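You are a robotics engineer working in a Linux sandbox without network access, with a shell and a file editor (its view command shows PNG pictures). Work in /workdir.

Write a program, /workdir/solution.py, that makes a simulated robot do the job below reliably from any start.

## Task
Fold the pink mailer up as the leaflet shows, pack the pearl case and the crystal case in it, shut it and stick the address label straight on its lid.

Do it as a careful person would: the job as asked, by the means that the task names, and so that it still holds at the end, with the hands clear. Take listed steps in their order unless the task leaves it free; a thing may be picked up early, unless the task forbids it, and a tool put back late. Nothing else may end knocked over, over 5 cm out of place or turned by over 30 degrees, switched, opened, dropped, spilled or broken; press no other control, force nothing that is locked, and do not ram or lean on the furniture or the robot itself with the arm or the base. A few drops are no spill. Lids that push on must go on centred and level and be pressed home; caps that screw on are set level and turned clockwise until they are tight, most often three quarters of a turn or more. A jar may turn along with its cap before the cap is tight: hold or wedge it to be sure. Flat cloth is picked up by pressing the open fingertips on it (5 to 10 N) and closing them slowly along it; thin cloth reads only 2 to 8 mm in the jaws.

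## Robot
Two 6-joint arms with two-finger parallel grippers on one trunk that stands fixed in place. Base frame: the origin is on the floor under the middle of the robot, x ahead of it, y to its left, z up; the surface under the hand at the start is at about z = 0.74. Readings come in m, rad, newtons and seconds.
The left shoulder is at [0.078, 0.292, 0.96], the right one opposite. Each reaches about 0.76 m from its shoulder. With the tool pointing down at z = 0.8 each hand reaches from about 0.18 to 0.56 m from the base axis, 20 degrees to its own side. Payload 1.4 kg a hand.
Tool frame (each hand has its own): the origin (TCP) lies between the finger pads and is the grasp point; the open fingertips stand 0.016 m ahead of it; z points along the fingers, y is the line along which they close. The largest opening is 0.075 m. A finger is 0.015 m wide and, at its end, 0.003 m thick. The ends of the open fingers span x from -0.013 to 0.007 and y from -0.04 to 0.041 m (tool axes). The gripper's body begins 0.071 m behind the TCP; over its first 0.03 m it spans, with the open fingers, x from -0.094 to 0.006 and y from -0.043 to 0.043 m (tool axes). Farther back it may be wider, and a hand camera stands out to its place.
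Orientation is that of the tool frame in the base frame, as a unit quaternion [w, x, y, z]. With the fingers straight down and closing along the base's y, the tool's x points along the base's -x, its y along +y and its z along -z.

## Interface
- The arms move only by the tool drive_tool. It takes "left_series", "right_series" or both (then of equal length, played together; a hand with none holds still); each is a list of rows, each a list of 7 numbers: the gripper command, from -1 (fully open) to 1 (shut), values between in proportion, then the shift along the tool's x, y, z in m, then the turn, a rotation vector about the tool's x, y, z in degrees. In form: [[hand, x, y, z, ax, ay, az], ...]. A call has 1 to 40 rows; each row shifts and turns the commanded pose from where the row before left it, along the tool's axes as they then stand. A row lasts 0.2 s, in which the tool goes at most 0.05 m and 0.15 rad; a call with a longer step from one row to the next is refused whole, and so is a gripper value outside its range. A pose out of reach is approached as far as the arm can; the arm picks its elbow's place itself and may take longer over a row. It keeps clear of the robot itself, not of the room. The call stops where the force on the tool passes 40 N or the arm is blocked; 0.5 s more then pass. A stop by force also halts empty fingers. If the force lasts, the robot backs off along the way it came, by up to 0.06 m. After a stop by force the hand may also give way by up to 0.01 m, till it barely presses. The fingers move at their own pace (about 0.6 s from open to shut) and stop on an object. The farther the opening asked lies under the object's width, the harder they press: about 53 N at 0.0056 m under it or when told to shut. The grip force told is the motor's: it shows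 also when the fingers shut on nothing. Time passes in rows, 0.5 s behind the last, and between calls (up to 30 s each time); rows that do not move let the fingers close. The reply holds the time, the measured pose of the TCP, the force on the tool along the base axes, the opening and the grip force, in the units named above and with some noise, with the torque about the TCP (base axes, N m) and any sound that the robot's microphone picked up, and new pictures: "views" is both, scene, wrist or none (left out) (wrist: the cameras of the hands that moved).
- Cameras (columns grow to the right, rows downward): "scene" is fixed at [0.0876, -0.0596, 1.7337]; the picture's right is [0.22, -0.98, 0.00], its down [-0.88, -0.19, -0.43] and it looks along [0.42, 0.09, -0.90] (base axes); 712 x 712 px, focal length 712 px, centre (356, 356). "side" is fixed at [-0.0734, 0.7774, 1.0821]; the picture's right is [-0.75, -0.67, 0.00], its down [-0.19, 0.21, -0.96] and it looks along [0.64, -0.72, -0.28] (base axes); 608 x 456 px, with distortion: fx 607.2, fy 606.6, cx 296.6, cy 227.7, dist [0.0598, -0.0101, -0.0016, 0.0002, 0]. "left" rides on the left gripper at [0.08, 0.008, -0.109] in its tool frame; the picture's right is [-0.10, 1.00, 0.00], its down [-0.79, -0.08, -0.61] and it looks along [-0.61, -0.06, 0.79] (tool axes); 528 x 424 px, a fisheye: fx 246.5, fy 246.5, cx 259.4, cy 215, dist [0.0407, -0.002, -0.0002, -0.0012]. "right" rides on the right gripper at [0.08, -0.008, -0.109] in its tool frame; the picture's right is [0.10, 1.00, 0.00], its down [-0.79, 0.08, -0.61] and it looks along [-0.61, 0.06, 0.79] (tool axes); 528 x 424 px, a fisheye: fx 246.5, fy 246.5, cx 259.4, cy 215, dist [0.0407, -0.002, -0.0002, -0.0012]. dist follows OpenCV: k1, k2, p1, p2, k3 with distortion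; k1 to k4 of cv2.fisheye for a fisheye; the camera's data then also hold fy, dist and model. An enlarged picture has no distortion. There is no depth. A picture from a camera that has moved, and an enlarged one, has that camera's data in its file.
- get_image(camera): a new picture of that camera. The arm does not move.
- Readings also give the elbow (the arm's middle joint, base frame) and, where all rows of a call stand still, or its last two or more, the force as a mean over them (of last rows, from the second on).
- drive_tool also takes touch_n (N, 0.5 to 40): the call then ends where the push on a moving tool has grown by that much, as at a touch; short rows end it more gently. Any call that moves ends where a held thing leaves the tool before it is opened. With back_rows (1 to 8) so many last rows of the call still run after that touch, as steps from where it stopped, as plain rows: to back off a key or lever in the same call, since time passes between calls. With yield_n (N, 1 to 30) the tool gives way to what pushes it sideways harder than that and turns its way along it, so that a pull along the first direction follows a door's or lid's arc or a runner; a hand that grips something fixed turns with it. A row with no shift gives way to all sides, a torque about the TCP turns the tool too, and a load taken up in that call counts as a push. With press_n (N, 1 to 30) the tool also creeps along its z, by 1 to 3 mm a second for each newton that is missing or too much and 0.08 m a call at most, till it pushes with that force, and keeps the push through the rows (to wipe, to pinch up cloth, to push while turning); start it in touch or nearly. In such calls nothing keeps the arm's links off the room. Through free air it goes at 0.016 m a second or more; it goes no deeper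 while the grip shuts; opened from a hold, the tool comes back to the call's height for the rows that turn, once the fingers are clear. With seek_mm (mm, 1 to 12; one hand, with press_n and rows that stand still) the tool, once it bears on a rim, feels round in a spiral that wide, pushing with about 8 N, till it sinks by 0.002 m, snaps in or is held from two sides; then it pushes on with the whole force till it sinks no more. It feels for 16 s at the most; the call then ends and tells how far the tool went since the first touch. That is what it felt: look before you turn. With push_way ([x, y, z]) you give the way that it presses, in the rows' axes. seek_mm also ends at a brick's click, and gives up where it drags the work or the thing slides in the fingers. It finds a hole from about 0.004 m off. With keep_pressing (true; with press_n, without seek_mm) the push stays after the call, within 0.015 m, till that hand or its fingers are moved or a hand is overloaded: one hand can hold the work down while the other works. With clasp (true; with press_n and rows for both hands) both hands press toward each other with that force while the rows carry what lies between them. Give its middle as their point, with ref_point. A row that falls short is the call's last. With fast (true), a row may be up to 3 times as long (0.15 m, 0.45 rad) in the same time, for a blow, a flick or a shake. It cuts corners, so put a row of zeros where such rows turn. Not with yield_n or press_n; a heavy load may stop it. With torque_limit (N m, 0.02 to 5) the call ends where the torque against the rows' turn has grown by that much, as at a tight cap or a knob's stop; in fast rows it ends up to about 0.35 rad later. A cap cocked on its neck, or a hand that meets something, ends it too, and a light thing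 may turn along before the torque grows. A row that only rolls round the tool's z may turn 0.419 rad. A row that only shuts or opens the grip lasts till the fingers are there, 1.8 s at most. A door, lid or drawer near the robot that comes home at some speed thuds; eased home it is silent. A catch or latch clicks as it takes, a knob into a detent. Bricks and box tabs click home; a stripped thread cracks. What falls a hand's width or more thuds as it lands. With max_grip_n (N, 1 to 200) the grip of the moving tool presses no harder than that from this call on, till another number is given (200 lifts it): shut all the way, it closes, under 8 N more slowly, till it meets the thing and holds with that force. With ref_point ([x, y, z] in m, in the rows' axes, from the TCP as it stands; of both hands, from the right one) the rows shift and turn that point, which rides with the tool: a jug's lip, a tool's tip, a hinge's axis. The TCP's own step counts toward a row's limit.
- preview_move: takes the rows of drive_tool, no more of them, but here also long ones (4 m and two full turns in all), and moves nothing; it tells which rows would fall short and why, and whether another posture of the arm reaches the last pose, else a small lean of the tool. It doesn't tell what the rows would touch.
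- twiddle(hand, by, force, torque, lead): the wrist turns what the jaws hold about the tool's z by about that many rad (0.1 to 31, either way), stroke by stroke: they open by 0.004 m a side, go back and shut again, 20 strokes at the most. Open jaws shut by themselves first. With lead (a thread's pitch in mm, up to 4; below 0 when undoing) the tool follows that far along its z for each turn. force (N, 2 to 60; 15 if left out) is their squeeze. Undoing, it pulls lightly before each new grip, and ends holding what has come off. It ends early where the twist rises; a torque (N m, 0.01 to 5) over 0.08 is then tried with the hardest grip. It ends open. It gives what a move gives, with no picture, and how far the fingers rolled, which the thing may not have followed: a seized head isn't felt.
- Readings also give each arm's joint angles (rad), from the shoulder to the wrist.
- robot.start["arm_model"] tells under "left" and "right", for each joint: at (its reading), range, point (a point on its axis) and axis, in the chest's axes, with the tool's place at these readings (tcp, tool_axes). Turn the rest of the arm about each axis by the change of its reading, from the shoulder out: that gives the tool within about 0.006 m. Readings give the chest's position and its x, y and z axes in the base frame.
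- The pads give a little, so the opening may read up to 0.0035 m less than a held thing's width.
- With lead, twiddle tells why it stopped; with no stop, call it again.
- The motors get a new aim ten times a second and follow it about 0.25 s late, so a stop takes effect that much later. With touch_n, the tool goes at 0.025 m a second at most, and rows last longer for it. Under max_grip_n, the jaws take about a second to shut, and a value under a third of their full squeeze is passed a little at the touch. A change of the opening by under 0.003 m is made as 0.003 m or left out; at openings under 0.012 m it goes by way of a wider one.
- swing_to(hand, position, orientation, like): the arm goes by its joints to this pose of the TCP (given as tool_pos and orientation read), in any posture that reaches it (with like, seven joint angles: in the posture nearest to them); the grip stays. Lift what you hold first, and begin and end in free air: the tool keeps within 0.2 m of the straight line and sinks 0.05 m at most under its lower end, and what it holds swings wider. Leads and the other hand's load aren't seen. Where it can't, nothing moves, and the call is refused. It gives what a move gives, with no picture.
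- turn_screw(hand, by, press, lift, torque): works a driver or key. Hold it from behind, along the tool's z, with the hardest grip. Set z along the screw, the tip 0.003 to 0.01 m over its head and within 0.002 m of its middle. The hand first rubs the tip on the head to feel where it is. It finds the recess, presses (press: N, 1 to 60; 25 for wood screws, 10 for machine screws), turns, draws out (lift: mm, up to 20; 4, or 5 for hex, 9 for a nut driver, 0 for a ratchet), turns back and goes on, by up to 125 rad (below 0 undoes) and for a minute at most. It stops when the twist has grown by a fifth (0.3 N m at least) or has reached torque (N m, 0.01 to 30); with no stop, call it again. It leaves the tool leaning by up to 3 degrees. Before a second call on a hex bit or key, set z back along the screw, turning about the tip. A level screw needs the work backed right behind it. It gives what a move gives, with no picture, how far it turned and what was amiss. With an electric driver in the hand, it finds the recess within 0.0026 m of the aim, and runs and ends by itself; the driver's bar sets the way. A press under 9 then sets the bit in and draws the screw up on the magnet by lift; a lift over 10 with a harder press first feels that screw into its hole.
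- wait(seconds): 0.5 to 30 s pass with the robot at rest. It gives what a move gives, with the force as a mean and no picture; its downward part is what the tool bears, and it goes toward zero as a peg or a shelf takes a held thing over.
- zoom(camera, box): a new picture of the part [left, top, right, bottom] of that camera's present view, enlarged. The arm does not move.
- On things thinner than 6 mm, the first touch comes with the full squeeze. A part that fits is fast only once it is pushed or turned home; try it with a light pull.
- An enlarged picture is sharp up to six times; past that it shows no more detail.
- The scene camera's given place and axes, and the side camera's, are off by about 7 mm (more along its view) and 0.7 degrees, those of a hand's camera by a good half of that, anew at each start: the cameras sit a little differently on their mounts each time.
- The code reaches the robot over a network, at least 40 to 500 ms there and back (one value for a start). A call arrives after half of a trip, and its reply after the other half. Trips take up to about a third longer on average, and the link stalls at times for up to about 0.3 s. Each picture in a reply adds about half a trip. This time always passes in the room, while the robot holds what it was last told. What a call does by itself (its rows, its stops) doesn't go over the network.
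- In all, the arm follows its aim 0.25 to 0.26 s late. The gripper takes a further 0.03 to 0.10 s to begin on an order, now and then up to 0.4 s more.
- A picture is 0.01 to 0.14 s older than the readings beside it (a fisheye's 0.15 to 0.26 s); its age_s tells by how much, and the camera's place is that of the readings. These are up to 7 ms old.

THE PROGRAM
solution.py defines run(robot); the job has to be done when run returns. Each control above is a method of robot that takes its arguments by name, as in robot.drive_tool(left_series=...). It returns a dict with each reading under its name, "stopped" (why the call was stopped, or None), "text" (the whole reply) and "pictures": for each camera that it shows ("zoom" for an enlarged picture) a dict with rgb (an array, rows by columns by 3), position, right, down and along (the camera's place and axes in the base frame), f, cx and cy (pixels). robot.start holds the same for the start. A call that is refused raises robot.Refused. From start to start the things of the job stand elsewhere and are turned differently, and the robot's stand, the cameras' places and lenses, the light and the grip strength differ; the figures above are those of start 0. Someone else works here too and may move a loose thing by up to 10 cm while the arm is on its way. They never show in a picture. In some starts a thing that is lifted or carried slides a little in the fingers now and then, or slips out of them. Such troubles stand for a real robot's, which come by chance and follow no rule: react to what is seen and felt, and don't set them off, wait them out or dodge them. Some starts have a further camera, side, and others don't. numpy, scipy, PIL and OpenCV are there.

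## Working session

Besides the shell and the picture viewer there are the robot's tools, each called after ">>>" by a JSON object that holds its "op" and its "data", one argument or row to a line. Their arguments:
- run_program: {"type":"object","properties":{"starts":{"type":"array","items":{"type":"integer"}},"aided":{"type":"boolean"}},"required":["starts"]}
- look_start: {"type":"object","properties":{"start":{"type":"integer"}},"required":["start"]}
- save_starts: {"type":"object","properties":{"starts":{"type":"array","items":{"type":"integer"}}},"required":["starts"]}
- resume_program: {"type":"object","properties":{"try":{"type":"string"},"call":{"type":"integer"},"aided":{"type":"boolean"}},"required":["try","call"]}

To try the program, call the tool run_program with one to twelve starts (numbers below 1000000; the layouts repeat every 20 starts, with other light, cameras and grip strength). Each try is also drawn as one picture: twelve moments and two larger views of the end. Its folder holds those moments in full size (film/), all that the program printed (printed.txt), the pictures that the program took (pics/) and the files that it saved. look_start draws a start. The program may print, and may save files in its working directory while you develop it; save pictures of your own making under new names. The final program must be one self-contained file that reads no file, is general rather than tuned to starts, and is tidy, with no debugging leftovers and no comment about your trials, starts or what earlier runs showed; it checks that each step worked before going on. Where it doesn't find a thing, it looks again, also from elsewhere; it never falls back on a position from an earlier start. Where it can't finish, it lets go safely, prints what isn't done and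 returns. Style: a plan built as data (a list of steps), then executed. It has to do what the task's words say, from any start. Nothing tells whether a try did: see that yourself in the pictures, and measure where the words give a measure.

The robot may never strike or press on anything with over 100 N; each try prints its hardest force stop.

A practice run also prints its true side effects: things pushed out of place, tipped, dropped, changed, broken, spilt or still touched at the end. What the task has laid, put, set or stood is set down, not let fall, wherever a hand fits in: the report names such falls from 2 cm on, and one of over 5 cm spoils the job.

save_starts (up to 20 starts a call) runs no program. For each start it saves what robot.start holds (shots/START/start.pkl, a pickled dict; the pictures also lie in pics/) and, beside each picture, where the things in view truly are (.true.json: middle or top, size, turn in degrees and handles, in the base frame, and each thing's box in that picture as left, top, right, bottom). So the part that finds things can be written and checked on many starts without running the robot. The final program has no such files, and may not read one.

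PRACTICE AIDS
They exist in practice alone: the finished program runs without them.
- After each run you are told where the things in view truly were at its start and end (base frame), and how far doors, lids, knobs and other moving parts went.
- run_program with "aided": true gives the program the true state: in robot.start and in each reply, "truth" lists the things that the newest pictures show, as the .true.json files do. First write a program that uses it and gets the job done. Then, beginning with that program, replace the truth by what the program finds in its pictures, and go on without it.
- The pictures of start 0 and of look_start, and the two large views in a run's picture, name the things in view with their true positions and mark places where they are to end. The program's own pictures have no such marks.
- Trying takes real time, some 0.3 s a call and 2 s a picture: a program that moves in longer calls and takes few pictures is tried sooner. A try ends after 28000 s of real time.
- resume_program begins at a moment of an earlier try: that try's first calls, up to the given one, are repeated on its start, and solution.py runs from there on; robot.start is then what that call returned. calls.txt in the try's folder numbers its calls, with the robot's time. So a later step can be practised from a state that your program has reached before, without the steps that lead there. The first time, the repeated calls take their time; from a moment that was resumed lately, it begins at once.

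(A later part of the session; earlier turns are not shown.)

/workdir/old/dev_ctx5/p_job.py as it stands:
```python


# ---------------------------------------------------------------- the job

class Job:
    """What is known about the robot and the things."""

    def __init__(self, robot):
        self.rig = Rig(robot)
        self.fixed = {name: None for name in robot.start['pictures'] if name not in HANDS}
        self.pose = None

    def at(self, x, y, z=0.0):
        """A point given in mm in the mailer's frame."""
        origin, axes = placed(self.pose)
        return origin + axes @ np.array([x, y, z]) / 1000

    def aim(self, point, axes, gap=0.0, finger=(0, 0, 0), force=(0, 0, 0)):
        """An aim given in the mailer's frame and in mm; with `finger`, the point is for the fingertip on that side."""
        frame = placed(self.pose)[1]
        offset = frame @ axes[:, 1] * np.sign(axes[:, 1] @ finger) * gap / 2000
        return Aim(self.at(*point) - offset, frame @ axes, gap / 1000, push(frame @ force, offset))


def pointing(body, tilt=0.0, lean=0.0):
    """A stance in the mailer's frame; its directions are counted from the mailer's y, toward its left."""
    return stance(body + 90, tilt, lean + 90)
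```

```bash
cd /workdir/dev; cat p_job.py | head -420
```

```text
# ---------------------------------------------------------------- carrying moves out

TRAY_FLOOR = (0.16, 0.1, 0.02)     # where a case is clear of the wings and the tuck flap
APART = 0.02        # the two wrists have to keep this far apart, m
AMPLE = 0.014       # more room than this is no better, m
STATIONS = np.array([(x, y, yaw) for x in np.arange(0.27, 0.45, 0.01) for y in np.arange(-0.14, 0.15, 0.02)
                     for yaw in range(-138, -47, 6)])
SPOTS = np.array([(x, y, 0) for x in np.arange(0.25, 0.66, 0.025) for y in np.arange(-0.55, 0.56, 0.025)])
AROUND = np.mgrid[-0.27:0.271:0.005, -0.27:0.271:0.005].reshape(2, -1).T
BEARINGS = [(0, 0, 0), (60, 0, 0), (-70, 0, 0), (0, 20, 180), (0, 15, 90), (-70, 15, 0)]    # body, tilt and lean of a left hand that slides things
FOLLOWING = 0.62    # the share of the fingertips' way that a thing under them follows
POSTS = [(0.35, 0.25, 0), (0.30, 0.42, 70), (0.42, 0.19, 0), (0.30, 0.17, -50)]    # where the left hand looks round from: x, y, body
DETOURS = list(product((0, -0.07, -0.15, 0.06), (0, 0.08, 0.16), (0, 0.05, 0.11)))


def rehearse(moves, before=()):
    """The poses that moves lead each hand through, and those that the two hands have at once: [{hand: (tips, axes, gaps)}]."""
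    def unlike(a, b):
        return np.linalg.norm(a.tip - b.tip) + 0.1 * np.linalg.norm(a.axes - b.axes) + abs(a.gap - b.gap)

    now, kept = dict(before), {}
    for verb, hand, aims, _ in moves:
        for i, one in enumerate(aims, 1):
            now[hand] = completed(one, now.get(hand, one))
            for hands, least in (((hand,), 0.002 if i == len(aims) else 0.01), (HANDS, 0.025)):
                if now.keys() >= set(hands) and all(sum(unlike(now[h], old[h]) for h in hands) > least for old in kept.setdefault(hands, [])):
                    kept[hands].append(dict(now))
        if verb in ('leave', 'spare'):
            now.pop(hand, None)
    return [{h: [np.array([old[h][i] for old in frames]) for i in range(3)] for h in hands} for hands, frames in kept.items()]


def differing(a, b):
    """About how far (m) the mailer's rim moves between two poses."""
    return np.linalg.norm((a - b)[..., :2], axis=-1) + 0.002 * np.abs(wrap((a - b)[..., 2]))


def moved(one, pose):
    """An aim of a thing's own frame in the base frame."""
    origin, axes = placed(pose)
    changes = {'tip': lambda v: origin + axes @ v, 'axes': lambda v: axes @ v, 'push': lambda v: np.r_[axes @ v[:3], axes @ v[3:]]}
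    return one._replace(**{key: change(getattr(one, key)) for key, change in changes.items() if getattr(one, key) is not None})


class Job:
    """What is known about the things, and the means to move among them."""

    def __init__(self, robot):
        self.rig = Rig(robot)
        self.poses = {}
        self.angles = dict.fromkeys(list(PANELS)[1:], 0.0)
        self.packed = set()
        self.room = None
        self.busy = {}      # the hands that touch something, with their last aims in that thing's frame
        self.kept = None    # the one of them that must not let go
        self.carried = {}   # what each hand carries
        self.pinch = None
        self.working = []   # the creases that the present step bends

    def fingertip(self, hand):
        """Where a hand is in the mailer's frame."""
        origin, axes = placed(self.poses['mailer'])
        return axes.T @ (self.rig.where(hand)[0] - origin)

    def blocks(self, but=None):
        """The cases that lie on the table."""
        return {name: Block(self.poses[name], size) for name, size in CASES.items()
                if name not in (but, *self.packed, *self.carried.values())}

    def state(self):
        return np.r_[self.poses['mailer'], [self.angles[name] for name in CREASES]]

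    def card(self):
        return cKDTree(in_room(self.poses['mailer'], card_points(self.angles)))

    def lookout(self, hand):
        return Aim(np.array([0.36 - SIGN[hand] * 0.04, np.clip(self.poses['mailer'][1], -0.1, 0.1) + SIGN[hand] * 0.25, 0.94]), DOWN,
                   0.0 if hand in self.carried else OPENING)

    def leeway(self, hand, tips, axes, gaps, blocks=(), card=None):
        """By how much (m) each of these poses of a hand is within reach and clear of everything."""
        arm = self.rig.arms[hand]
        postures = arm.read_at(tips, axes)
        balls = hull(tips, axes, gaps)
        clear = np.fmin(self.room.clearance(balls), from_blocks(BEAM[:1], hull(*arm.pose(postures), gaps))) - 0.005
        clear = np.minimum(clear, from_blocks(blocks, balls))
        if card:
            clear = np.minimum(clear, card.query(balls, distance_upper_bound=0.08)[0])
        ends = balls[..., FINGERTIPS, :]
        footing = np.where(ends[..., 2] < TABLE + 0.008, on_map(self.room.top, ends) - 0.006, 1.0)
        barred = [np.linalg.norm(tips - bad.tip, axis=-1) + 0.06 * np.linalg.norm(axes - bad.axes, axis=(-2, -1)) - 0.02 for bad in self.rig.barred[hand]]
        return np.min([(clear - BALLS).min(-1), footing.min(-1), 0.25 * (arm.margin(postures) - 0.04), *barred], 0)

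    def slack(self, rehearsal, poses, blocks=(), card=None):
        """The least leeway of rehearsed moves, for each pose of the thing that they are meant for."""
        least = np.full(len(poses), 1.0)
        for part in sorted(rehearsal, key=len):
            hopeful = least > -0.01
            turns = placed(poses[hopeful])[1][:, None]
            there = {hand: (in_room(poses[hopeful], tips), turns @ axes, gaps) for hand, (tips, axes, gaps) in part.items()}
            room = AMPLE + 4 * (apart(self.rig.arms, there) - APART) if len(part) == 2 else self.leeway(*part, *next(iter(there.values())), blocks, card)
            least[hopeful] = np.minimum(least[hopeful], room.min(1, initial=1.0))
        return least

    def perform(self, moves, thing='mailer'):
        for verb, hand, aims, options in (move for move in moves if move.verb != 'spare'):
            for one in aims:
                self.busy[hand] = completed(one, self.busy.get(hand, one))
            arguments = [hand, [moved(one, self.poses[thing]) for one in aims]] if hand else []
            getattr(self, verb)(*arguments, **options)

    def swing(self, hand, goal, rest=0):
        """Take the freest of many ways to the goal."""
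        rig, card, blocks, other = self.rig, self.card(), self.blocks().values(), self.rig.aim[OTHER[hand]]
        rig.correct(hand, -rig.arms[hand].shift)
        tips, axes = rig.arms[hand].arc(rig.aim[hand][:2], goal[:2], 0.04)
        if np.isnan(tips).any():
            rig.bar(hand, goal)
        bump = np.sin(np.linspace(0, np.pi, len(tips) + 1)[1:, None])
        ways = np.array([tips + np.minimum(steep * bump, 1) * detour * [1, SIGN[hand], 1] for steep in (2, 1) for detour in DETOURS])
        turns = np.broadcast_to(axes, ways.shape + (3,))
        room = np.minimum(self.leeway(hand, ways, turns, goal.gap, blocks, card),
                          apart(rig.arms, {hand: (ways, turns, goal.gap), OTHER[hand]: other[:3]}) - APART)
        if hand in self.carried:
            room = np.minimum(room, card.query(ways, distance_upper_bound=0.08)[0] - 0.04)
        best = np.argmin((np.clip(AMPLE - room, 0, None) ** 2).sum(1) + 2e-4 * np.abs(ways - tips).max(1).sum(1))
        log_way(hand, room[best], best)
        way = [Aim(tip, turned, goal.gap, FREE) for tip, turned in zip(ways[best], axes)]
        rig.travel({hand: way[(len(way) - 1) % 2::2]}, rest=rest, carrying=hand in self.carried)

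    def withdraw(self, hand):
        if hand not in self.busy and np.linalg.norm(self.rig.aim[hand].tip - self.lookout(hand).tip) > 0.05:
            self.swing(hand, self.lookout(hand), rest=2)

    def approach(self, hand, aims, by):
        self.withdraw(OTHER[hand])
        self.swing(hand, aims[0], rest=2)
        if by:
            self.glance(hand, by)

    def play(self, ways, **options):
        stop = self.rig.play(ways, carrying=bool(self.carried.keys() & ways.keys()), **options)
        if stop:
            raise Trouble(f'a hand was stopped: {stop}')

    def go(self, hand, aims, settle=False, **options):
        self.play({hand: aims}, **options)
        if settle:
            self.rig.settle(hand)

    def leave(self, hand, aims, **options):
        self.carried.pop(hand, None)
        if aims:
            self.go(hand, aims, **options)
        self.busy.pop(hand, None)
        self.kept = None if self.kept == hand else self.kept
        self.swing(hand, self.lookout(hand), rest=2)

    def expect(self, fact, otherwise):
        if not fact:
            raise Trouble(otherwise)

    def keep(self, hand, _):
        self.expect(self.holds(hand, CARD), 'the card is not in the fingers')
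        self.kept = hand

    def hold(self, seconds):
        self.rig.call('wait', seconds=seconds)

    def holds(self, hand, width):
        return -np.interp(width, [0.002, 0.04], [0.001, 0.007]) < self.rig.gap(hand) - width < 0.003

    def held(self, hand, _, name, width):
        self.expect(self.holds(hand, width), f'the {name} is not in the fingers')
        self.carried[hand] = name

    def recover(self):
        """Let go of whatever the hands touch, but not of the label, and draw them back."""
        if self.kept and not self.holds(self.kept, CARD):
            self.kept = None
        for hand in sorted(self.busy.keys() - {self.kept}, key=self.rig.gap, reverse=True):
            now = self.rig.aim[hand]
            gap = 0.0 if self.carried.get(hand) == 'label' else min(max(self.rig.gap(hand), now.gap) + 0.012, OPENING)
            ways = now.tip + np.array([(0.045, 0.035), (0.045, 0), (0, 0.035), (0.015, 0)]) @ [UP, -now.axes[:, 2]]
            clear = ways[np.argmax(np.minimum(self.leeway(hand, ways, np.array([now.axes] * 4), gap), 0.005))]
            self.rig.play({hand: [Aim(push=FREE), Aim(gap=gap, rows=3), Aim(clear)]}, step=0.015, max_grip_n=200 if gap else 30)
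            if gap:
                self.carried.pop(hand, None)
            del self.busy[hand]
            self.withdraw(hand)

    # ------------------------------------------------------------ looking

    def glance(self, hand, name):
        """Check from close by that a thing is still in its place, and learn how far the hand is off there."""
        view, pose, tip = self.rig.see(hand), self.poses[name], self.rig.aim[hand].tip
        if name == 'mailer':
            edges, kind = card_edges([view], self.state()), OF_CARD
        elif name == 'label':
            edges, kind = label_edges([view], pose, FEEDER[2]), OF_LABEL
        else:
            edges, kind = case_edges([view], name, pose, self.state()), OF_BLOCK
        shift, share = seeming_shift(view, edges[0], kind, tip)
        log_glance(self, hand, name, view, shift, share)
        if share < 0.35 or np.linalg.norm(shift) > (0.015 if share > 0.6 else 0.008):
            raise Trouble(f'the {name} is not where it was')
        self.rig.correct(hand, -shift)

    def close_views(self):
        """What the free hands' cameras and the fixed ones show of the mailer."""
        free = [hand for hand in HANDS if hand not in self.busy]
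        for hand in free:
            self.withdraw(hand)
        points = in_room(self.poses['mailer'], card_points(self.angles, True))
        return [view for view in [self.rig.see(hand) for hand in free] + [self.rig.see(name, points, 20) for name in self.rig.fixed] if view]

    def look_round(self):
        """More and more views of the whole table, from one post after another."""
        free, views = [hand for hand in HANDS if hand not in self.busy], []
        for x, y, body in POSTS:
            posts = {hand: self.lookout(hand)._replace(tip=np.array([x, SIGN[hand] * y, 0.98]), axes=stance(SIGN[hand] * body, 10, 180)) for hand in free}
            self.rig.travel({hand: self.rig.direct(hand, post) for hand, post in posts.items()}, rest=2)
            views += [self.rig.see(name) for name in (*free, *self.rig.fixed)]
            yield views

    def look(self, bent=None):
        """Find the mailer anew; `bent` tells which creases should have changed, and to what."""
        bent, before, pose = bent or {}, dict(self.angles), self.poses['mailer']
        raised = [name for name in CREASES if name in bent or abs(before[name]) > 4]
        self.angles.update(bent)
        for views in chain([self.close_views()], self.look_round()):
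            fits = [find_card(views[-6:], pose, self.angles, bent)]
            if fits[0][2] < 0.68:
                fits += [find_card(views[-6:], start, before, raised) for start in (pose, pink_middle(views, pose, before))]
            found, angles, share = max(fits, key=lambda fit: fit[2])
            log_look(self, views[-6:], bent, found, angles, share)
            if share > 0.58:
                self.poses['mailer'], self.angles = found, angles
                return views
        raise Trouble('the mailer is not to be seen')

    def locate(self, *names, least=1):
        """Find cases or the label anew, from at least so many posts."""
        missing = set(names)
        for count, views in enumerate(self.look_round(), 1):
            for name in sorted(missing) if count >= least else ():
                pose, share = find_label(views) if name == 'label' else find_case(views, name, self.state())
                log_locate(self, views, name, pose, share)
                if share > (0.7 if count < len(POSTS) else 0.5):
                    self.poses[name] = pose
                    missing.remove(name)
            if not missing:
                return views
        raise Trouble(f'the {missing.pop()} is not to be seen')

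    # ------------------------------------------------------------ making room for a step

    def lying(self, poses, blocks=()):
        """By how much the mailer, folded as it is, would keep clear of things and on the table at these poses."""
        points = np.vstack([card_points(self.angles, True), card_points(self.angles)])
        points = in_room(poses, points[np.unique((points / 0.015).round(), axis=0, return_index=True)[1]])
        base = in_room(poses, card_points({}, True)[:4])
        clear = np.minimum(self.room.clearance(points), from_blocks(blocks, points))
        return np.minimum(clear.min(-1) - 0.002, on_map(self.room.top, base).min(-1) + 0.015)

    def rating(self, aims, poses, blocks=()):
        rating = self.lying(poses, blocks)
        fit = rating > min(-0.005, np.median(rating))
        if fit.any():
            rating[fit] = np.minimum(rating[fit], self.slack(aims, poses[fit], blocks))
        return np.where(fit, np.minimum(rating, AMPLE), -1.0)

    def route(self, goal):
        """Poses that lead the mailer to the goal, bulging as far as it takes to pass things by."""
        start, middle = self.poses['mailer'], np.array([[0, 0.043, 0]])
        spin = wrap(goal[2] - start[2])
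        ends = in_room(np.array([start, goal]), middle)[:, 0]
        t = np.linspace(0, 1, int(max(abs(spin) / 5, np.linalg.norm(ends[1] - ends[0]) / 0.012)) + 3)[:, None]
        turned = start * UP + t * spin * UP
        straight = turned + ends[0] + t * (ends[1] - ends[0]) - in_room(turned, middle)[:, 0]
        bulges = np.array([(x, y, 0) for x in np.arange(-0.08, 0.09, 0.02) for y in np.arange(-0.08, 0.09, 0.02)])
        routes = straight + np.sin(np.pi * t) * bulges[:, None]
        cost = (np.clip(0.018 - self.lying(routes), 0, None) ** 2).mean(1) + 2e-4 * np.linalg.norm(bulges, axis=1)
        return routes[cost.argmin()]

    def make_room(self, moves):
        """Shift the mailer, and any case that is in the way, till the moves can be made."""
        aims, stations = rehearse(moves, self.busy), STATIONS
        for _ in range(16):
            here, blocks = self.poses['mailer'], self.blocks()
            if self.rating(aims, here[None], blocks.values())[0] >= 0:
                return
            poses = np.vstack([stations, here])
            far = np.abs(np.c_[poses[:, :2] - here[:2], poses[:, 1], wrap(poses[:, 2] + 90)]) @ [0.02, 0.02, 0.03, 0.0002]
            rating = self.rating(aims, poses, blocks.values())
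            if not self.busy and (rating - far).max() < 0.75 * AMPLE - far.min():
                rating = np.maximum(rating, self.rating(aims, poses) - 0.25 * AMPLE)
            goal = poses[np.argmax(rating - far)]
            log('  room', here.round(3), '->', goal.round(3), f'rating {rating[np.argmax(rating - far)] * 1000:.0f}')
            if self.rating(aims, goal[None])[0] < 0:
                break
            route = self.route(goal)
            swept = np.vstack([in_room(route, card_points(self.angles)).reshape(-1, 3)] + [
                hull(in_room(goal, tips), placed(goal)[1] @ axes, gaps).reshape(-1, 3) for part in aims for tips, axes, gaps in part.values()])
            crowding = [name for name, block in blocks.items() if from_blocks([block], swept).min() < 0.012]
            if crowding and not self.busy:
                self.stow(crowding, swept)
                self.look()
                continue
            self.shift(route)
            self.look()
            if differing(self.poses['mailer'], here) < 0.004:
                stations = stations[differing(stations, goal) > 0.025]
        raise Trouble('there is no room to work on the mailer')

    def shift(self, route):
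        """Take the mailer along the route, or along its first part: by its front wall if that stands free."""
        if self.busy:
            return self.tow(route)
        reach = {hand: np.cumprod(self.slack(rehearse(take_front(self, hand)), route) > 0).sum() for hand in HANDS}
        hand, shut = max(reach, key=reach.get), self.angles['lid'] > 45
        if shut or self.angles['front'] < 70 or reach[hand] < 3:
            return self.drag('mailer', route, card_points(self.angles) + CARD / 2 * UP, 0.0545 if shut else CARD)
        self.perform(take_front(self, hand))
        self.tow(route[:reach[hand]])
        self.perform(release_front(self, hand))

    def tow(self, route):
        """Lead the mailer along the route with the hand that holds it."""
        (hand, grip), = self.busy.items()
        self.go(hand, [moved(grip._replace(push=FREE), pose) for pose in route] + [moved(grip, route[-1])], step=0.008, rest=2)
        self.poses['mailer'] = route[-1]

    def strokes(self, name, route, points, height):
        """For each hand, ways to bear on a thing's level top while it goes along the route: (steps that work, tips, axes)."""
        top = cKDTree(points[np.abs(points[:, 2] - height) < 0.003, :2])
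        off = cKDTree(AROUND[top.query(AROUND)[0] > 0.007])
        raised = cKDTree(np.vstack([points[points[:, 2] > height + 0.004], UP]))
        spots = top.data[np.unique((top.data / 0.025).round(), axis=0, return_index=True)[1]]
        way = [np.c_[spots, np.full(len(spots), height)]]
        for a, b in zip(route, route[1:]):
            way.append(way[-1] + (in_room(b, way[-1]) - in_room(a, way[-1])) @ placed(b)[1] * (1 / FOLLOWING - 1))
        tips, (origins, turns) = in_room(route, way), placed(route)
        gone = np.linalg.norm(tips - tips[0], axis=-1)
        footing = np.minimum(off.query(np.array(way)[..., :2])[0] - 0.014 - 0.1 * gone, 0.12 - gone)
        strokes = {hand: [] for hand in HANDS}
        for hand, (body, tilt, lean) in product(set(HANDS) - set(self.carried), BEARINGS):
            axes = stance(SIGN[hand] * body, tilt, SIGN[hand] * lean)
            ends = tips + 0.005 * np.sin(np.radians(tilt)) * UP
            balls = (hull(ends, axes, 0.014) - origins[:, None, None]) @ turns[:, None]
            rooms = [self.leeway(hand, ends + over * UP, np.broadcast_to(axes, ends.shape + (3,)), 0.014, self.blocks(name).values())
                     for over in (0, 0.07)] + [footing, (raised.query(balls, distance_upper_bound=0.06)[0] - BALLS).min(-1) - 0.004]
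            steps = np.cumprod(np.min(rooms, 0) > 0, 0).sum(0)
            strokes[hand] += [(count, ends[:, i], axes) for i, count in enumerate(steps) if count > 2]
        return strokes

    def drag(self, name, route, points, height):
        """Slide a thing along the first part of the route under the fingertips: of both hands if they can, for one cannot turn it."""
        strokes = self.strokes(name, route, points, height)
        teams = [(0.01 * one[0], {hand: one}) for hand in HANDS for one in strokes[hand]]
        teams += [(min(a[0], b[0]) + 25 * min(np.linalg.norm(a[1][0] - b[1][0]), 0.24), {'left': a, 'right': b})
                  for a in strokes['left'] for b in strokes['right'] if a[1][0, 1] > b[1][0, 1] + 0.09]
        for _, team in sorted(teams, key=lambda team: -team[0]):
            count = min(steps for steps, _, _ in team.values())
            poses = {hand: (tips[:count], np.array([axes] * count), 0.014) for hand, (_, tips, axes) in team.items()}
            if len(team) == 1 or apart(self.rig.arms, poses).min() > APART:
                break
        else:
            raise Trouble(f'no hand can slide the {name}')
        log('  drag', name, count, 'of', len(route), [(h, t[0].round(2), a[0][:, 0].round(1)) for h, (t, a, _) in poses.items()])

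        def over(hand, i, height, force=0, pull=0, rows=1):
            tips, axes, gap = poses[hand]
            return Aim(tips[i] + height * UP, axes[i], gap, push(pull * unit(tips[i] - tips[i - 1]) - force * UP), rows)

        for hand in team:
            self.swing(hand, over(hand, 0, 0.07))
        self.busy.update(dict.fromkeys(team))
        self.play({h: [over(h, 0, 0.005), over(h, 0, 0, rows=2), over(h, 0, 0, 5.5)] for h in team}, rest=1)
        self.play({h: [over(h, i, 0, 5.5, 3.3) for i in range(1, count)] for h in team}, step=0.012, rest=2)
        self.poses[name] = route[count - 1]
        self.play({h: [over(h, -1, 0, 3), over(h, -1, 0), over(h, -1, 0.07)] for h in team})
        for hand in team:
            self.leave(hand, [])

    # ------------------------------------------------------------ moving the cases

    def ways_to_take(self, name, candidates):
        """Those of the grips by which the case can be taken, each with its leeway."""
        pose, blocks, card = self.poses[name][None], self.blocks(name).values(), self.card()
        rated = [(self.slack(rehearse(take(name, grip, 2)), pose, blocks, card)[0], grip) for grip in candidates]
        return [(min(room, AMPLE), grip) for room, grip in rated if room > 0]

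    def carry(self, name, grip, goal, floor=0):
        """Take a case to the goal, or back to where it was if it cannot be set down there."""
        start = self.poses[name]
        try:
            self.perform(take(name, grip), name)
            self.poses[name] = goal
            self.perform(put(name, grip, floor), name)
        except Trouble:
            if grip.hand in self.carried and self.holds(grip.hand, grip.width / 1000):
                self.poses[name] = start
                self.play({grip.hand: [Aim(np.r_[self.rig.aim[grip.hand].tip[:2], TABLE + CARRY / 1000], push=FREE)]})
                self.perform(put(name, grip), name)
            self.carried.clear()
            raise

    def stow(self, names, swept):
        """Set one of these cases down well away from the swept points, where it will be easy to pack."""
        self.locate(*names)
        away = cKDTree(swept[swept[:, 2] < TABLE + 0.06, :2]).query(SPOTS[:, :2])[0]
        for name in names:
            blocks, free = self.blocks(name).values(), self.bare(name)
            merit = np.minimum(away, 0.14) - 0.15 * np.linalg.norm(SPOTS[:, :2] - self.poses[name][:2], axis=1)
            spots = SPOTS[np.argsort(-np.where((free > 0.055) & (away > 0.055), merit, -1))[:30]]
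            goals = (spots[:, None] + np.arange(0, 180, 20)[:, None] * UP).reshape(-1, 3)
            handy = np.max([self.slack(rehearse(take(name, grip)), goals, blocks) for grip in grips(name, [PACKING_LEAN])], 0)
```

```bash
cd /workdir/dev; cat p_job.py | tail -n +421; cat n_cases.py; cat y_dev.py; cat x_flip.py x_lock.py; cat bld
```

```text
            for _, grip in sorted(self.ways_to_take(name, grips(name, (20, 35, 5, 50, -15), True)), key=lambda way: -way[0]):
                both = np.concatenate([goals, goals + 180 * UP])
                room = np.minimum(self.slack(rehearse(put(name, grip)), both, blocks), np.tile(handy, 2))
                if room.max() > 0.005:
                    goal = both[np.argmax(np.minimum(room, AMPLE) - 0.0003 * np.tile(np.arange(len(goals)) // 9, 2))]
                    log('  stow', name, self.poses[name].round(3), grip, goal.round(3))
                    return self.carry(name, grip, goal)
        self.fetch(names[0])

    def bare(self, name):
        """How much bare table there is round each spot, if this case is not counted."""
        places = SPOTS + TABLE * UP
        return np.min([on_map(self.room.top, places), self.room.clearance(places), from_blocks(self.blocks(name).values(), places) - 0.02], 0)

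    def fetch(self, name):
        """Slide a case that no hand can take to the nearest spot where one can."""
        start, blocks, card = self.poses[name], self.blocks(name).values(), self.card()
        goals = SPOTS[(self.bare(name) > 0.045) & (card.query(SPOTS + TABLE * UP)[0] > 0.05)] + start * UP
        room = np.max([self.slack(rehearse(take(name, grip, 2)), goals, blocks, card) for grip in grips(name, (35, 5))], 0)
        goal = goals[np.argmax(np.minimum(room, AMPLE) - 0.15 * np.linalg.norm(goals - start, axis=1))]
        length, width, height = CASES[name]
        top = AROUND[(np.abs(AROUND) < [length / 2, width / 2]).all(1)]
        self.drag(name, np.linspace(start, goal, 12), np.c_[top, np.full(len(top), height)], height)


# ---------------------------------------------------------------- the steps; each one checks that it has worked

def measure(job):
    job.poses['mailer'] = calibrate(job.rig)


def survey(job):
    views = job.locate('label', *CASES, least=3)
    job.room = Room(views, job.poses['mailer'], Block(feeder_pose(job.poses['label']), FEEDER))
    job.look()


def bend(job, wanted, moves, *arguments):
    """Make the moves unless the creases are at the wanted angles already: {crease: (least, usual, most)}."""
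    def amiss():
        return [name for name, (least, _, most) in wanted.items() if not least <= job.angles[name] <= most]

    job.working = list(wanted)
    if amiss():
        job.make_room(moves(job, *arguments))
        job.perform(moves(job, *arguments))
        job.look({name: usual for name, (_, usual, _) in wanted.items()})
    for name in amiss():
        raise Trouble(f'the {name} stands at {job.angles[name]:.0f} degrees')


def lock(job, hand, moves):
    """Roll a side wall over and lock it."""
    job.working = ['back'] + [f'{hand} {name}' for name in ('outer', 'top', 'inner')]
    if job.kept or not latched(job, hand):
        job.make_room(moves(job))
        job.perform(moves(job))
    job.look(dict.fromkeys(job.working, 89.7))
    job.expect(min(job.angles[name] for name in job.working) > 80, f'the {hand} wall has not locked')


def pack(job, name, place):
    """Take a case and set it down on the tray's floor, `place` mm right of the middle."""
    def in_tray(grip):
        return np.r_[in_room(job.poses['mailer'], [(place / 1000, 0.004, 0)])[0, :2], job.poses['mailer'][2] + 90 - grip.body]

    for _ in range(5):
        job.locate(name)
        corners = in_room(job.poses[name], [(x, y, 0) for x in (-0.5, 0.5) for y in (-0.5, 0.5)] * np.array(CASES[name]))
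        if from_blocks([Block(job.poses['mailer'], TRAY_FLOOR, -0.01)], corners).max() < 0:
            return job.packed.add(name)
        job.make_room([go('left', *[aim((place, 4, z), pointing(0, PACKING_LEAN, 180), 55) for z in (7, CARRY)])])
        ways = [(min(room, job.slack(rehearse(put(name, grip, 1.6)), in_tray(grip)[None])[0]), grip)
                for room, grip in job.ways_to_take(name, grips(name, [PACKING_LEAN]))]
        room, grip = max(ways, default=(0, None))
        log('  pack', name, room, grip)
        if room > 0:
            job.carry(name, grip, in_tray(grip), 1.6)
        else:
            job.stow([name], job.card().data)
        job.look()
    raise Trouble(f'the {name} is not in the mailer')


def peel_label(job):
    job.locate('label')
    job.room.feeder = Block(feeder_pose(job.poses['label']), np.subtract(FEEDER, 0.014))     # now the fingers have to come close to it
    for pinch in PINCHES:
        if job.slack(rehearse(peel(pinch)), job.poses['label'][None])[0] > 0 and job.rating(rehearse(stick(pinch)), STATIONS).max() > 0.005:
            break
    else:
        raise Trouble('no hand can reach the label')
    log('  pinch', pinch)
    job.pinch = pinch
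    job.make_room(stick(pinch))
    job.perform(peel(pinch), 'label')
    job.busy.clear()
    job.withdraw(pinch.hand)
    views = [job.rig.see(name) for name in (pinch.hand, *job.rig.fixed)]
    share = borne_out(views, label_edges(views, job.poses['label'], FEEDER[2]), OF_LABEL, 0.002)
    log('  note left on feeder', round(share, 2))
    if share > 0.5:
        job.carried.clear()
        raise Trouble('the label is still on its feeder')


def label_on_lid(job):
    """Where on the lid the label lies (mm)."""
    views, (origin, axes) = job.look(), placed(job.poses['mailer'])
    pose, share = fit_label(views, np.r_[(origin + axes @ np.r_[LABEL_AT, 0] / 1000)[:2], job.poses['mailer'][2]], LID_TOP / 1000)
    log_case(job, views, 'label', (pose, share))
    if share < 0.4:
        raise Trouble('the label is not on the lid')
    return 1000 * (axes.T @ (placed(pose)[0] - origin))[:2]


def stick_label(job):
    if job.carried:
        job.make_room(stick(job.pinch))
        job.perform(stick(job.pinch))
    label_on_lid(job)


def smooth_label(job):
    middle = label_on_lid(job)
    job.make_room(smooth('left', middle))
    job.perform(smooth('left', middle))
    label_on_lid(job)


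# ---------------------------------------------------------------- the plan

PLAN = [('measure the arms against the mailer', measure),
        ('look round', survey),
        *[(f'loosen the {h} inner wall', bend, {f'{h} inner': (13, 19, 180)}, flip, h, f'{h} inner', 0, 0, 42) for h in HANDS],
        *[step for h in HANDS for step in (
            (f'lift the {h} back ear', bend, {f'{h} back ear': (6.5, 10, 180)}, flip, h, f'{h} back ear', 72, 0, 33),
            (f'fold the {h} back ear', bend, {f'{h} back ear': (88, 98, 125)}, sweep, h, f'{h} back ear', 74, 0, 25, 0, 163,
             (-SIDE[h] * 45, -20), pointing(0, 15, SIDE[h] * 90), 1.2))],
        ('lift the front wall', bend, {'front': (11, 18, 180)}, flip, 'left', 'front', -70, -90, 35),
        ('raise the front wall', bend, {'front': (78, 87, 95)}, sweep, 'left', 'front', -66, -90, 1, 75, 150, (55, 0), pointing(0, 32, -90), 3.5),
        *[(f'fold the {h} front ear', bend, {f'{h} front ear': (86, 98, 135)}, fold_front_ear, h) for h in HANDS[::-1]],
        ('lift the back wall', bend, {'back': (24, 35, 95)}, lift_back),
        ('lock the left side wall', lock, 'left', lock_left),
        ('lock the right side wall', lock, 'right', lock_right),
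        ('pack the crystal case', pack, 'crystal case', 30),
        ('pack the pearl case', pack, 'pearl case', -30),
        *[(f'fold the {h} wing', bend, {f'{h} wing': (83, 91, 100)}, fold_wing, h) for h in HANDS[::-1]],
        ('fold the tuck flap', bend, {'tuck': (52, 62, 130)}, fold_tuck),
        ('shut the lid', bend, {'lid': (85, 90, 95)}, shut),
        ('peel the label off its feeder', peel_label),
        ('lay the label on the lid', stick_label),
        ('press the label on', smooth_label)]
TRIES = 5


def attempt(job, step, *arguments):
    """Carry a step out, afresh after each trouble. Returns the last trouble, or None if the step is done."""
    job.working, job.rig.barred = [], {hand: [] for hand in HANDS}
    for count in range(TRIES):
        try:
            if count and job.room:
                job.recover()
                job.look({name: job.angles[name] for name in job.working})
            return step(job, *arguments)
        except Trouble as trouble:
            log('  TROUBLE', trouble)
            last = trouble
    return last


def let_go(job):
    """Leave everything lying, with the hands clear."""
    job.kept = None
    job.recover()
    if job.carried:
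        job.perform(put_back(job.pinch), 'label')


def run(robot):
    job = Job(robot)
    for done, (name, *step) in enumerate(PLAN):
        trouble = attempt(job, *step)
        if trouble:
            print(f'Could not {name}: {trouble}. Not done: ' + '; '.join(name for name, *_ in PLAN[done:]) + '.')
            attempt(job, let_go)
            return
    print('The mailer is folded, packed, shut and labelled.')


# ---------------------------------------------------------------- the cases

Grip = namedtuple('Grip', 'hand body lean width')
PACKING_LEAN = 35
CARRY = 85      # height at which a case passes over the tray's walls, mm


def grips(name, leans, across_length=False):
    """Ways to hold a case by two sides, with the hand leaning along them."""
    length, width, _ = np.array(CASES[name]) * 1000
    bodies = {0: width, 180: width} | ({90: length, -90: length} if across_length and length < 60 else {})
    return [Grip(hand, body, lean, size) for lean in leans for hand in HANDS for body, size in bodies.items()]


def on_case(grip, height, opened=None, force=0, rows=1):
    gap = 0 if opened is None else min(grip.width + opened, 75)
    return aim((0, 0, 5 + height), stance(grip.body, grip.lean, grip.body + 180), gap, force=-force * UP, rows=rows)


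def take(name, grip, floor=0):
    yield approach(grip.hand, on_case(grip, floor + 70, 22), name)
    yield go(grip.hand, on_case(grip, floor + 18, 22), rest=1, settle=True)
    yield go(grip.hand, on_case(grip, floor, 22), rest=2)
    yield go(grip.hand, on_case(grip, floor), rest=3, max_grip_n=45)
    yield held(grip.hand, name, grip.width)
    yield go(grip.hand, on_case(grip, floor + 20), on_case(grip, CARRY), step=0.02)


def put(name, grip, floor=0):
    yield approach(grip.hand, on_case(grip, CARRY), 'mailer' if floor else None)
    yield go(grip.hand, on_case(grip, floor + 10), step=0.015, rest=1, settle=True)
    yield held(grip.hand, name, grip.width)
    yield go(grip.hand, on_case(grip, floor, rows=2), on_case(grip, floor, force=2), rest=2)
    yield leave(grip.hand, on_case(grip, floor), on_case(grip, floor, 9, rows=4), on_case(grip, floor + 20, 9), on_case(grip, 95, 9), step=0.02)


# ---------------------------------------------------------------- the label

Pinch = namedtuple('Pinch', 'hand side tilt roll')      # the side that the gripper's body is on, and how the hand leans
PINCHES = [Pinch(hand, side, tilt, roll) for roll in (0, 20, 40, 60) for tilt in (35, 28, 22) for side in (1, -1) for hand in HANDS]
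LID_TOP = 54.5
LABEL_AT = (20, 2.5)    # where the leaflet shows the label's middle on the lid, mm


def pinching(pinch, tilt):
    """The hand's axes with the label running out of the fingers along y and downward."""
    return pointing(pinch.side * 90, tilt, 180) @ turn(Y, pinch.roll)


def on_feeder(pinch, along, height, gap=0, rows=1):
    """An aim for the lower fingertip, from the label's overhanging end."""
    return aim((0, along - 500 * LABEL[1], 1000 * FEEDER[2] + height), pinching(pinch, pinch.tilt), gap, -Y, rows=rows)


def peel(pinch):
    """Scoop up the end that overhangs the feeder, and draw the label off."""
    def at(*how):
        return on_feeder(pinch, *how)

    def scooping(*stages, **options):
        return go(pinch.hand, *[at(8 + 7 * t, -12 + 14 * t, 30 * (1 - t), 2) for t in stages], step=0.005, rest=2, **options)

    yield approach(pinch.hand, at(-25, 30, 30), 'label')
    yield go(pinch.hand, at(-8, -12, 30), rest=1, settle=True)
    yield go(pinch.hand, at(7.5, -12, 30), step=0.005, rest=2)
    yield scooping(0.15, 0.3, 0.45, 0.6)
    yield scooping(0.8, 1, max_grip_n=30)
    yield held(pinch.hand, 'label', 0)
    yield go(pinch.hand, at(19, 15), at(28, 35), at(35, 60), at(35, 90), step=0.005, rest=1)


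def put_back(pinch):
    stages = [(35, 90), (35, 60), (28, 35), (19, 15), (15, 2), (15, 2, 10, 3), (0, 0, 10), (-8, 30, 10)]
    yield approach(pinch.hand, on_feeder(pinch, *stages[0]), None)
    yield leave(pinch.hand, *[on_feeder(pinch, *stage) for stage in stages], step=0.005)


def stick(pinch):
    """Lay the label down from its far end on, hold it there with the other hand and slip the fingers out."""
    hand, helper, reach = pinch.hand, OTHER[pinch.hand], 59.5

    def at(angle, gap=0, back=0, height=0, rows=1):
        end = np.array([LABEL_AT[0], LABEL_AT[1] + 33, LID_TOP])
        return aim(end + turn(X, -angle) @ (-reach * Y) - back * Y + height * UP, pinching(pinch, 50), gap, -Y, rows=rows)

    def pin(height, force=0, rows=1):
        axes = pointing(SIDE[helper] * 90, 30, -SIDE[helper] * 90)
        return aim((LABEL_AT[0], LABEL_AT[1] + 14, LID_TOP + height), axes, force=-force * UP, rows=rows)

    yield approach(hand, at(43, height=45))
    yield go(hand, at(43, height=8), rest=1, settle=True)
    yield go(hand, at(40), step=0.005, rest=2)
    yield go(hand, *[at(a) for a in np.linspace(40, 5, 8)], step=0.005, rest=2)
    yield approach(helper, pin(60))
    yield go(helper, pin(6), rest=1)
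    yield go(helper, pin(0), pin(0, 5), step=0.005, rest=2)
    yield go(hand, at(5, 10, rows=3), at(5, 10, 12, 1), at(5, 10, 30, 1), step=0.005, rest=1)
    yield leave(hand, at(5, 10, 45, 10), at(5, 10, 45, 60), step=0.01)
    yield leave(helper, pin(0), pin(60))


def smooth(hand, middle):
    """Press the label on all along."""
    def at(along, height, force=0, rows=1):
        return aim((middle[0], middle[1] + along, LID_TOP + height), pointing(0), 36, force=-force * UP, rows=rows)

    yield approach(hand, at(30, 60))
    for along in (30, 15, 0, -15, -30):
        yield go(hand, at(along, 8), at(along, 0), at(along, 0, 6, 2), Aim(rows=2), at(along, 0), at(along, 8), step=0.01)
    yield leave(hand, at(-30, 60))

# ================================================================ dev harness
import pickle, os, traceback, sys, base64, zlib, time
np.set_printoptions(precision=4,suppress=True,linewidth=220)
_LOG=[None]; _P=[None]; DRY=globals().get('DRY'); VERB=[1]
def log(*a):
    if _LOG[0] is None: _LOG[0]=open('log.txt','a')
    print(f'[{_P[0].n if _P[0] else 0}]',*a,file=_LOG[0],flush=True)
def pname(n): return n.replace('pink mailer ','').replace(' wall top',' top').replace(' wall','').replace('lid wing','wing').replace(' flap','').replace('pink ','')
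class Proxy:
    def __init__(s,r,n=0): s.r=r; s.n=n; s.start=r.start; s.Refused=r.Refused; s.T={}; s.seen={}; s.eat(r.start)
    def eat(s,rep):
        for t in rep.get('truth',[]): s.T[pname(t['name'])]=t; s.seen[pname(t['name'])]=s.n
    def __getattr__(s,k):
        f=getattr(s.r,k)
        def g(**kw):
            s.n+=1; rep=f(**kw); s.eat(rep)
            extra=[l for l in rep['text'].split('\n') if l and not l.startswith(('left_','right_','time','chest','left joints','right joints','stops so far'))]
            if k=='drive_tool' and (extra or rep['stopped']): log('  !!',str(extra)[:200])
            return rep
        return g
def short(n): return ''.join(w[0] for w in n.split()) if n!='tuck' else 'tk'
def tpose(n): t=_P[0].T[n]; return np.array([*t['centre'][:2],t['yaw']],float)
def tang(since): return {n:t['now'] for n,t in _P[0].T.items() if 'now' in t and _P[0].seen[n]>=since}
def fa(A): return ' '.join(f'{short(n)}={a:.0f}' for n,a in sorted(A.items()) if abs(a)>1.5)
def both(job,tag=''):
    if 'mailer' not in job.poses: return
    o,a=placed(job.poses['mailer']); m=_P[0].T.get('mailer'); out=[]; f=lambda v,n=0:','.join(f'{x:.{n}f}' for x in v)
    for h in [h for h in job.busy if job.busy[h]]:
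        p,R=job.rig.where(h); out.append(f"{h[0].upper()} {f(a.T@(p-o)*1000)} e {f(a.T@(p-job.rig.aim[h].tip)*1000)} F {f(a.T@job.rig.force(h),1)} g{job.rig.gap(h)*1000:.0f}")
    ap=apart(job.rig.arms,{h:job.rig.aim[h][:3] for h in HANDS})
    log('    .',tag,' | '.join(out),f'apart {ap*1000:.0f}' if ap<0.03 else '','|',m and f"box {f(a.T@(np.array(m['centre'])-o)*1000)} {wrap(m['yaw']-job.poses['mailer'][2]):.0f} t{m['tilt']}",fa({n:a for n,a in tang(_P[0].n-1).items() if abs(a-SHOWN.get(n,0))>1.5 and not SHOWN.update({n:a})}))
_go=Job.go; SHOWN={}
def go_(s,h,aims,**k):
    try: _go(s,h,aims,**k)
    finally: both(s,h[0])
Job.go=go_
_see=Rig.see
def see_(s,name,*a,**k):
    v=_see(s,name,*a,**k)
    if v: v.call=_P[0].n; v.name=name
    return v
Rig.see=see_
def meta(v): return {k:x for k,x in v.__dict__.items() if k in('position','axes','focal','centre','model','dist','size','call','name')}
def record(kind,job,views,**more):
    A=tang(min([v.call for v in views]+[_P[0].n]))
    pickle.dump(dict(kind=kind,views=[meta(v) for v in views],pose=job.poses['mailer'],angles=dict(job.angles),tangles=A,truth={n:t for n,t in _P[0].T.items() if 'now' not in t},busy=list(job.busy),step=STEP[0],**more),open('looks.pkl','ab')); return A
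def terr(n,p,per=360):
    n={'label':'address label'}.get(n,n)
    if n not in _P[0].T or p is None: return '?'
    e=p-tpose(n); return f'{e[0]*1000:.0f},{e[1]*1000:.0f},{wrap(e[2],per):.1f}'
def log_look(s,views,bent,pose,A,q):
    T=record('look',s,views,bent=bent); d=pose-s.poses['mailer']
    log('  look',f'{pose[0]*1000:.0f},{pose[1]*1000:.0f},{pose[2]:.0f} d{d[0]*1000:.0f},{d[1]*1000:.0f},{d[2]:.0f} e{terr("mailer",pose)} q{q:.2f}',' '.join(f"{short(n)}={A[n]:.0f}"+(f"/{T[n]:.0f}" if abs(A[n]-T.get(n,A[n]))>2.5 else '') for n in A if n in bent or abs(A[n]-T.get(n,A[n]))>4 or abs(A[n]-s.angles[n])>6))
def log_glance(s,h,name,view,shift,q):
    record('glance',s,[view],name=name,at=s.poses[name],tip=s.rig.aim[h].tip)
    log('  g'+h[0].upper(),','.join(f'{x:.1f}' for x in placed(s.poses[name])[1].T@shift*1000),f'q{q:.2f}')
def log_locate(s,views,name,pose,q):
    record('locate',s,views,name=name); log('  at',name[:5],f'n{len(views)} e{terr(name,pose,360 if name=="label" else 180)} q{q:.2f}')
def log_case(s,views,name,fit):
    record('case',s,views,name=name,at=fit[0]); o,a=placed(s.poses['mailer']); p=a.T@(placed(fit[0])[0]-o)*1000
    log('  in',name[:5],f'{p[0]:.0f},{p[1]:.0f},{wrap(fit[0][2]-s.poses["mailer"][2],180):.1f} e{terr(name,fit[0],180)} q{fit[1]:.2f}')
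def log_way(h,room,best):
    if room.min()<min(0.002,room[0]-0.002,room[-1]-0.002): log('  note way',h[0],f'{room.min()*1000:.0f} at {room.argmin()}/{len(room)} ends {room[0]*1000:.0f} {room[-1]*1000:.0f} b{best}')
def dump(job,i):
    r=job.rig.robot; job.rig.robot=None
    d=job.__dict__|{'pinch':job.pinch and tuple(job.pinch),'busy':{h:tuple(a) for h,a in job.busy.items()},'room':job.room and {k:(tuple(v) if k=='feeder' else (v*1000).clip(-120,120).round().astype(np.int8)) for k,v in job.room.__dict__.items()},'rig':job.rig.__dict__|{'barred':0,'arms':{h:a.__dict__ for h,a in job.rig.arms.items()},'aim':{h:tuple(a) for h,a in job.rig.aim.items()},'lenses':{k:{a:b for a,b in v.__dict__.items() if a!='colours'}|{'rgb':None} for k,v in job.rig.lenses.items()}}}
    pickle.dump((d,i,r.n,r.T),open(f'ck_{i:02d}.pkl','wb')); job.rig.robot=r
def make(cls,d): o=cls.__new__(cls); o.__dict__.update(d); return o
def restore(d,robot):
    job=make(Job,d);  job.kept=d.get('kept','left' if d['busy'] else None); job.pinch=job.pinch and Pinch(*job.pinch); job.rig=make(Rig,d['rig']|{'barred':{h:[] for h in HANDS}}); job.rig.arms={h:make(Arm,{'shoulder':a['foot']}|a) for h,a in d['rig']['arms'].items()}; job.rig.robot=robot
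    job.rig.aim={h:Aim(*a) for h,a in job.rig.aim.items()}; job.busy={h:Aim(*a) for h,a in job.busy.items()}; job.rig.lenses={k:make(View,v) for k,v in job.rig.lenses.items()}
    job.room=d['room'] and make(Room,{k:(Block(*v) if k=='feeder' else v/1000.) for k,v in d['room'].items()}); return job
STEP=[0]
def run(robot):
    first=0
    if RESUME:
        d,first,n,T=pickle.loads(zlib.decompress(base64.b64decode(RESUME))); _P[0]=robot=Proxy(robot,n); robot.seen=dict.fromkeys(T,0)|robot.seen; robot.T=T|robot.T; job=restore(d,robot)
    else:
        _P[0]=robot=Proxy(robot); job=Job(robot)
    try:
        for i,(name,fn,*args) in enumerate(PLAN):
            if i<first: continue
            if i>=STOP: break
            STEP[0]=i; log('=== step',i,name,f'cpu {time.process_time():.0f}'); ok=not attempt(job,fn,*args)
            if not ok: log('GIVEN UP'); attempt(job,let_go); return
            dump(job,i+1)
        log('END OK')
    except Exception:
        t=traceback.format_exc().split('\n'); log('Traceback',' < '.join(l.strip()[18:].split(', ',1)[-1] for l in t[::-1] if l.startswith('  File'))[:190],t[-2])

Job.go=_go
def trial(job, hand, name, along, body, grip, press, chunks, beyond=2.5, inset0=14, tilt=-2):
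    hinge, out, length = crease(name, along)
    squeezed = 0.03; res=[]; b0=tpose('mailer')
    def axes(angle): return turn(np.cross(out, UP), angle) @ pointing(body)
    def heel(height, force=0, rows=1):
        return aim(hinge + out * (length + beyond) + (height - 1.6) * UP, axes(tilt), length + beyond+inset0, out, rows=rows)._replace(push=push(-force * UP))
    def toe(angle, force, opened=0, height=0, rows=1):
        span = inset * np.cos(np.radians(angle)) + np.sqrt(length ** 2 - (inset * np.sin(np.radians(angle))) ** 2) - angle / 30
        one = aim(spot + height * UP, axes(angle), span + opened, -out, -force * UP, rows)
        return one if opened else one._replace(gap=squeezed)
    def note():
        o,a=placed(job.poses['mailer']); p,R=job.rig.where(hand); r=np.degrees(rotvec(a.T@R@pointing(body).T)); F=a.T@job.rig.force(hand)
        res.append(f"r{r@np.cross(out,UP):.1f}/{r@out:.1f} g{job.rig.gap(hand)*1000:.1f} b{(a.T@((tpose('mailer')-b0)*[1000,1000,0]))@out:.0f} F{F@out:.0f},{F[2]:.0f} a{tang(0)[name]:.1f}")
    inset, spot = 10, hinge - 14 * out
    yield approach(hand, heel(60))
    yield go(hand, heel(4), rest=2, settle=True, max_grip_n=200)
    yield go(hand, heel(0, rows=2), heel(0, press), rest=1); note()
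    yield go(hand, Aim(gap=squeezed), rest=6, max_grip_n=grip); note()
    inset += if_small(1000 * job.rig.gap(hand) - length - inset, 18)
    spot = hinge + out * (if_small((1000 * job.fingertip(hand) - hinge) @ out - (length - inset) / 2, 9) - inset)
    for ch in chunks:
        yield go(hand, *[toe(a, press) for a in ch], rest=1); note()
        if PICS: job.rig.see(hand, job.rig.where(hand)[0]+np.array([[0,.045,0],[0,-.045,0]])@job.rig.where(hand)[1].T,25)
        if job.rig.gap(hand)<0.04: break
    yield go(hand, toe(ch[-1]/2, 0.6*press), swing=0.08)
    yield go(hand, toe(ch[-1]/2, 0, 10, 3, 3), toe(ch[-1]/2, 0, 10, 60), max_grip_n=200)
    log(f'G {grip} P {press} |',' | '.join(res))
def exper(job):
    hand,name,along,body=ARGS
    for tr in TRIALS:
        job.make_room(flip(job,hand,name,along,body,32))
        hinge, out, length = crease(name, along)
        job.perform(trial(job,hand,name,along,body,*tr))
        if tang(0)[name]>1:
            job.perform([go(hand,aim(hinge+out*(length-10)+50*UP,pointing(body),length+3,out),aim(hinge+out*(length-10),pointing(body),length+3,out,-3*UP),rest=3),go(hand,aim(hinge+out*(length-10)+30*UP,pointing(body),length+3,out))])
        job.busy.clear(); job.look()
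def log_look(*a): pass
def log_glance(*a): pass

_both=both
def both(job,tag=''):
    A=tang(0); s='left' if STEP[0]==13 else 'right'
    if STEP[0] not in (13,14) or A[s+' outer']<80: return _both(job,tag)
    o,a=placed(job.poses['mailer']); m=_P[0].T['mailer']; f=lambda v,n=0:','.join(f'{x:.{n}f}' for x in v)
    p,R=job.rig.where(s)
    log('   .',f"{f(a.T@(p-o)*1000,1)} e {f(a.T@(p-job.rig.aim[s].tip)*1000,1)} r {f(np.degrees(a.T@rotvec(R@job.rig.aim[s].axes.T)),1)} F {f(a.T@job.rig.force(s))} g{job.rig.gap(s)*1000:.0f} box {f(a.T@(np.array(m['centre'])-o)*1000,1)} {wrap(m['yaw']-job.poses['mailer'][2]):.1f}",
        f"o {A[s+' outer']:.1f} t {A[s+' top']:.1f} i {A[s+' inner']:.1f} sum {A[s+' top']+A[s+' inner']:.1f} ears {A[s+' front ear']:.1f} {A[s+' back ear']:.1f} f {A['front']:.1f} b {A['back']:.1f}")
#!/usr/bin/env python3
"""bld [-r RUN STEP] [-s STOP] extra.py ... : build dev solution from parts ([a-x]_*.py) + extras; prints the resume call"""
import sys,glob,os,pickle,base64,zlib,py_compile,re
os.chdir('/workdir/dev'); a=sys.argv[1:]; res='None'; stop=99
while a and a[0] in('-r','-s'):
    if a[0]=='-r':
        run=glob.glob('/workdir/runs/'+a[1]+'*')[0]; raw=open(f'{run}/ck_{int(a[2]):02d}.pkl','rb').read(); res=repr(base64.b64encode(zlib.compress(raw)).decode())
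        print('resume: try',os.path.basename(run),'call',pickle.loads(raw)[2]); a=a[3:]
    else: stop=int(a[1]); a=a[2:]
parts=[f for f in sorted(glob.glob('[a-s]_*.py'))]
src=''.join(open(f).read() for f in parts+['y_dev.py']+a)+f'\nSTOP={stop}\nRESUME={res}\n'
compile(src,'solution.py','exec'); open('/workdir/solution.py','w').write(src); print('built',len(src))
```

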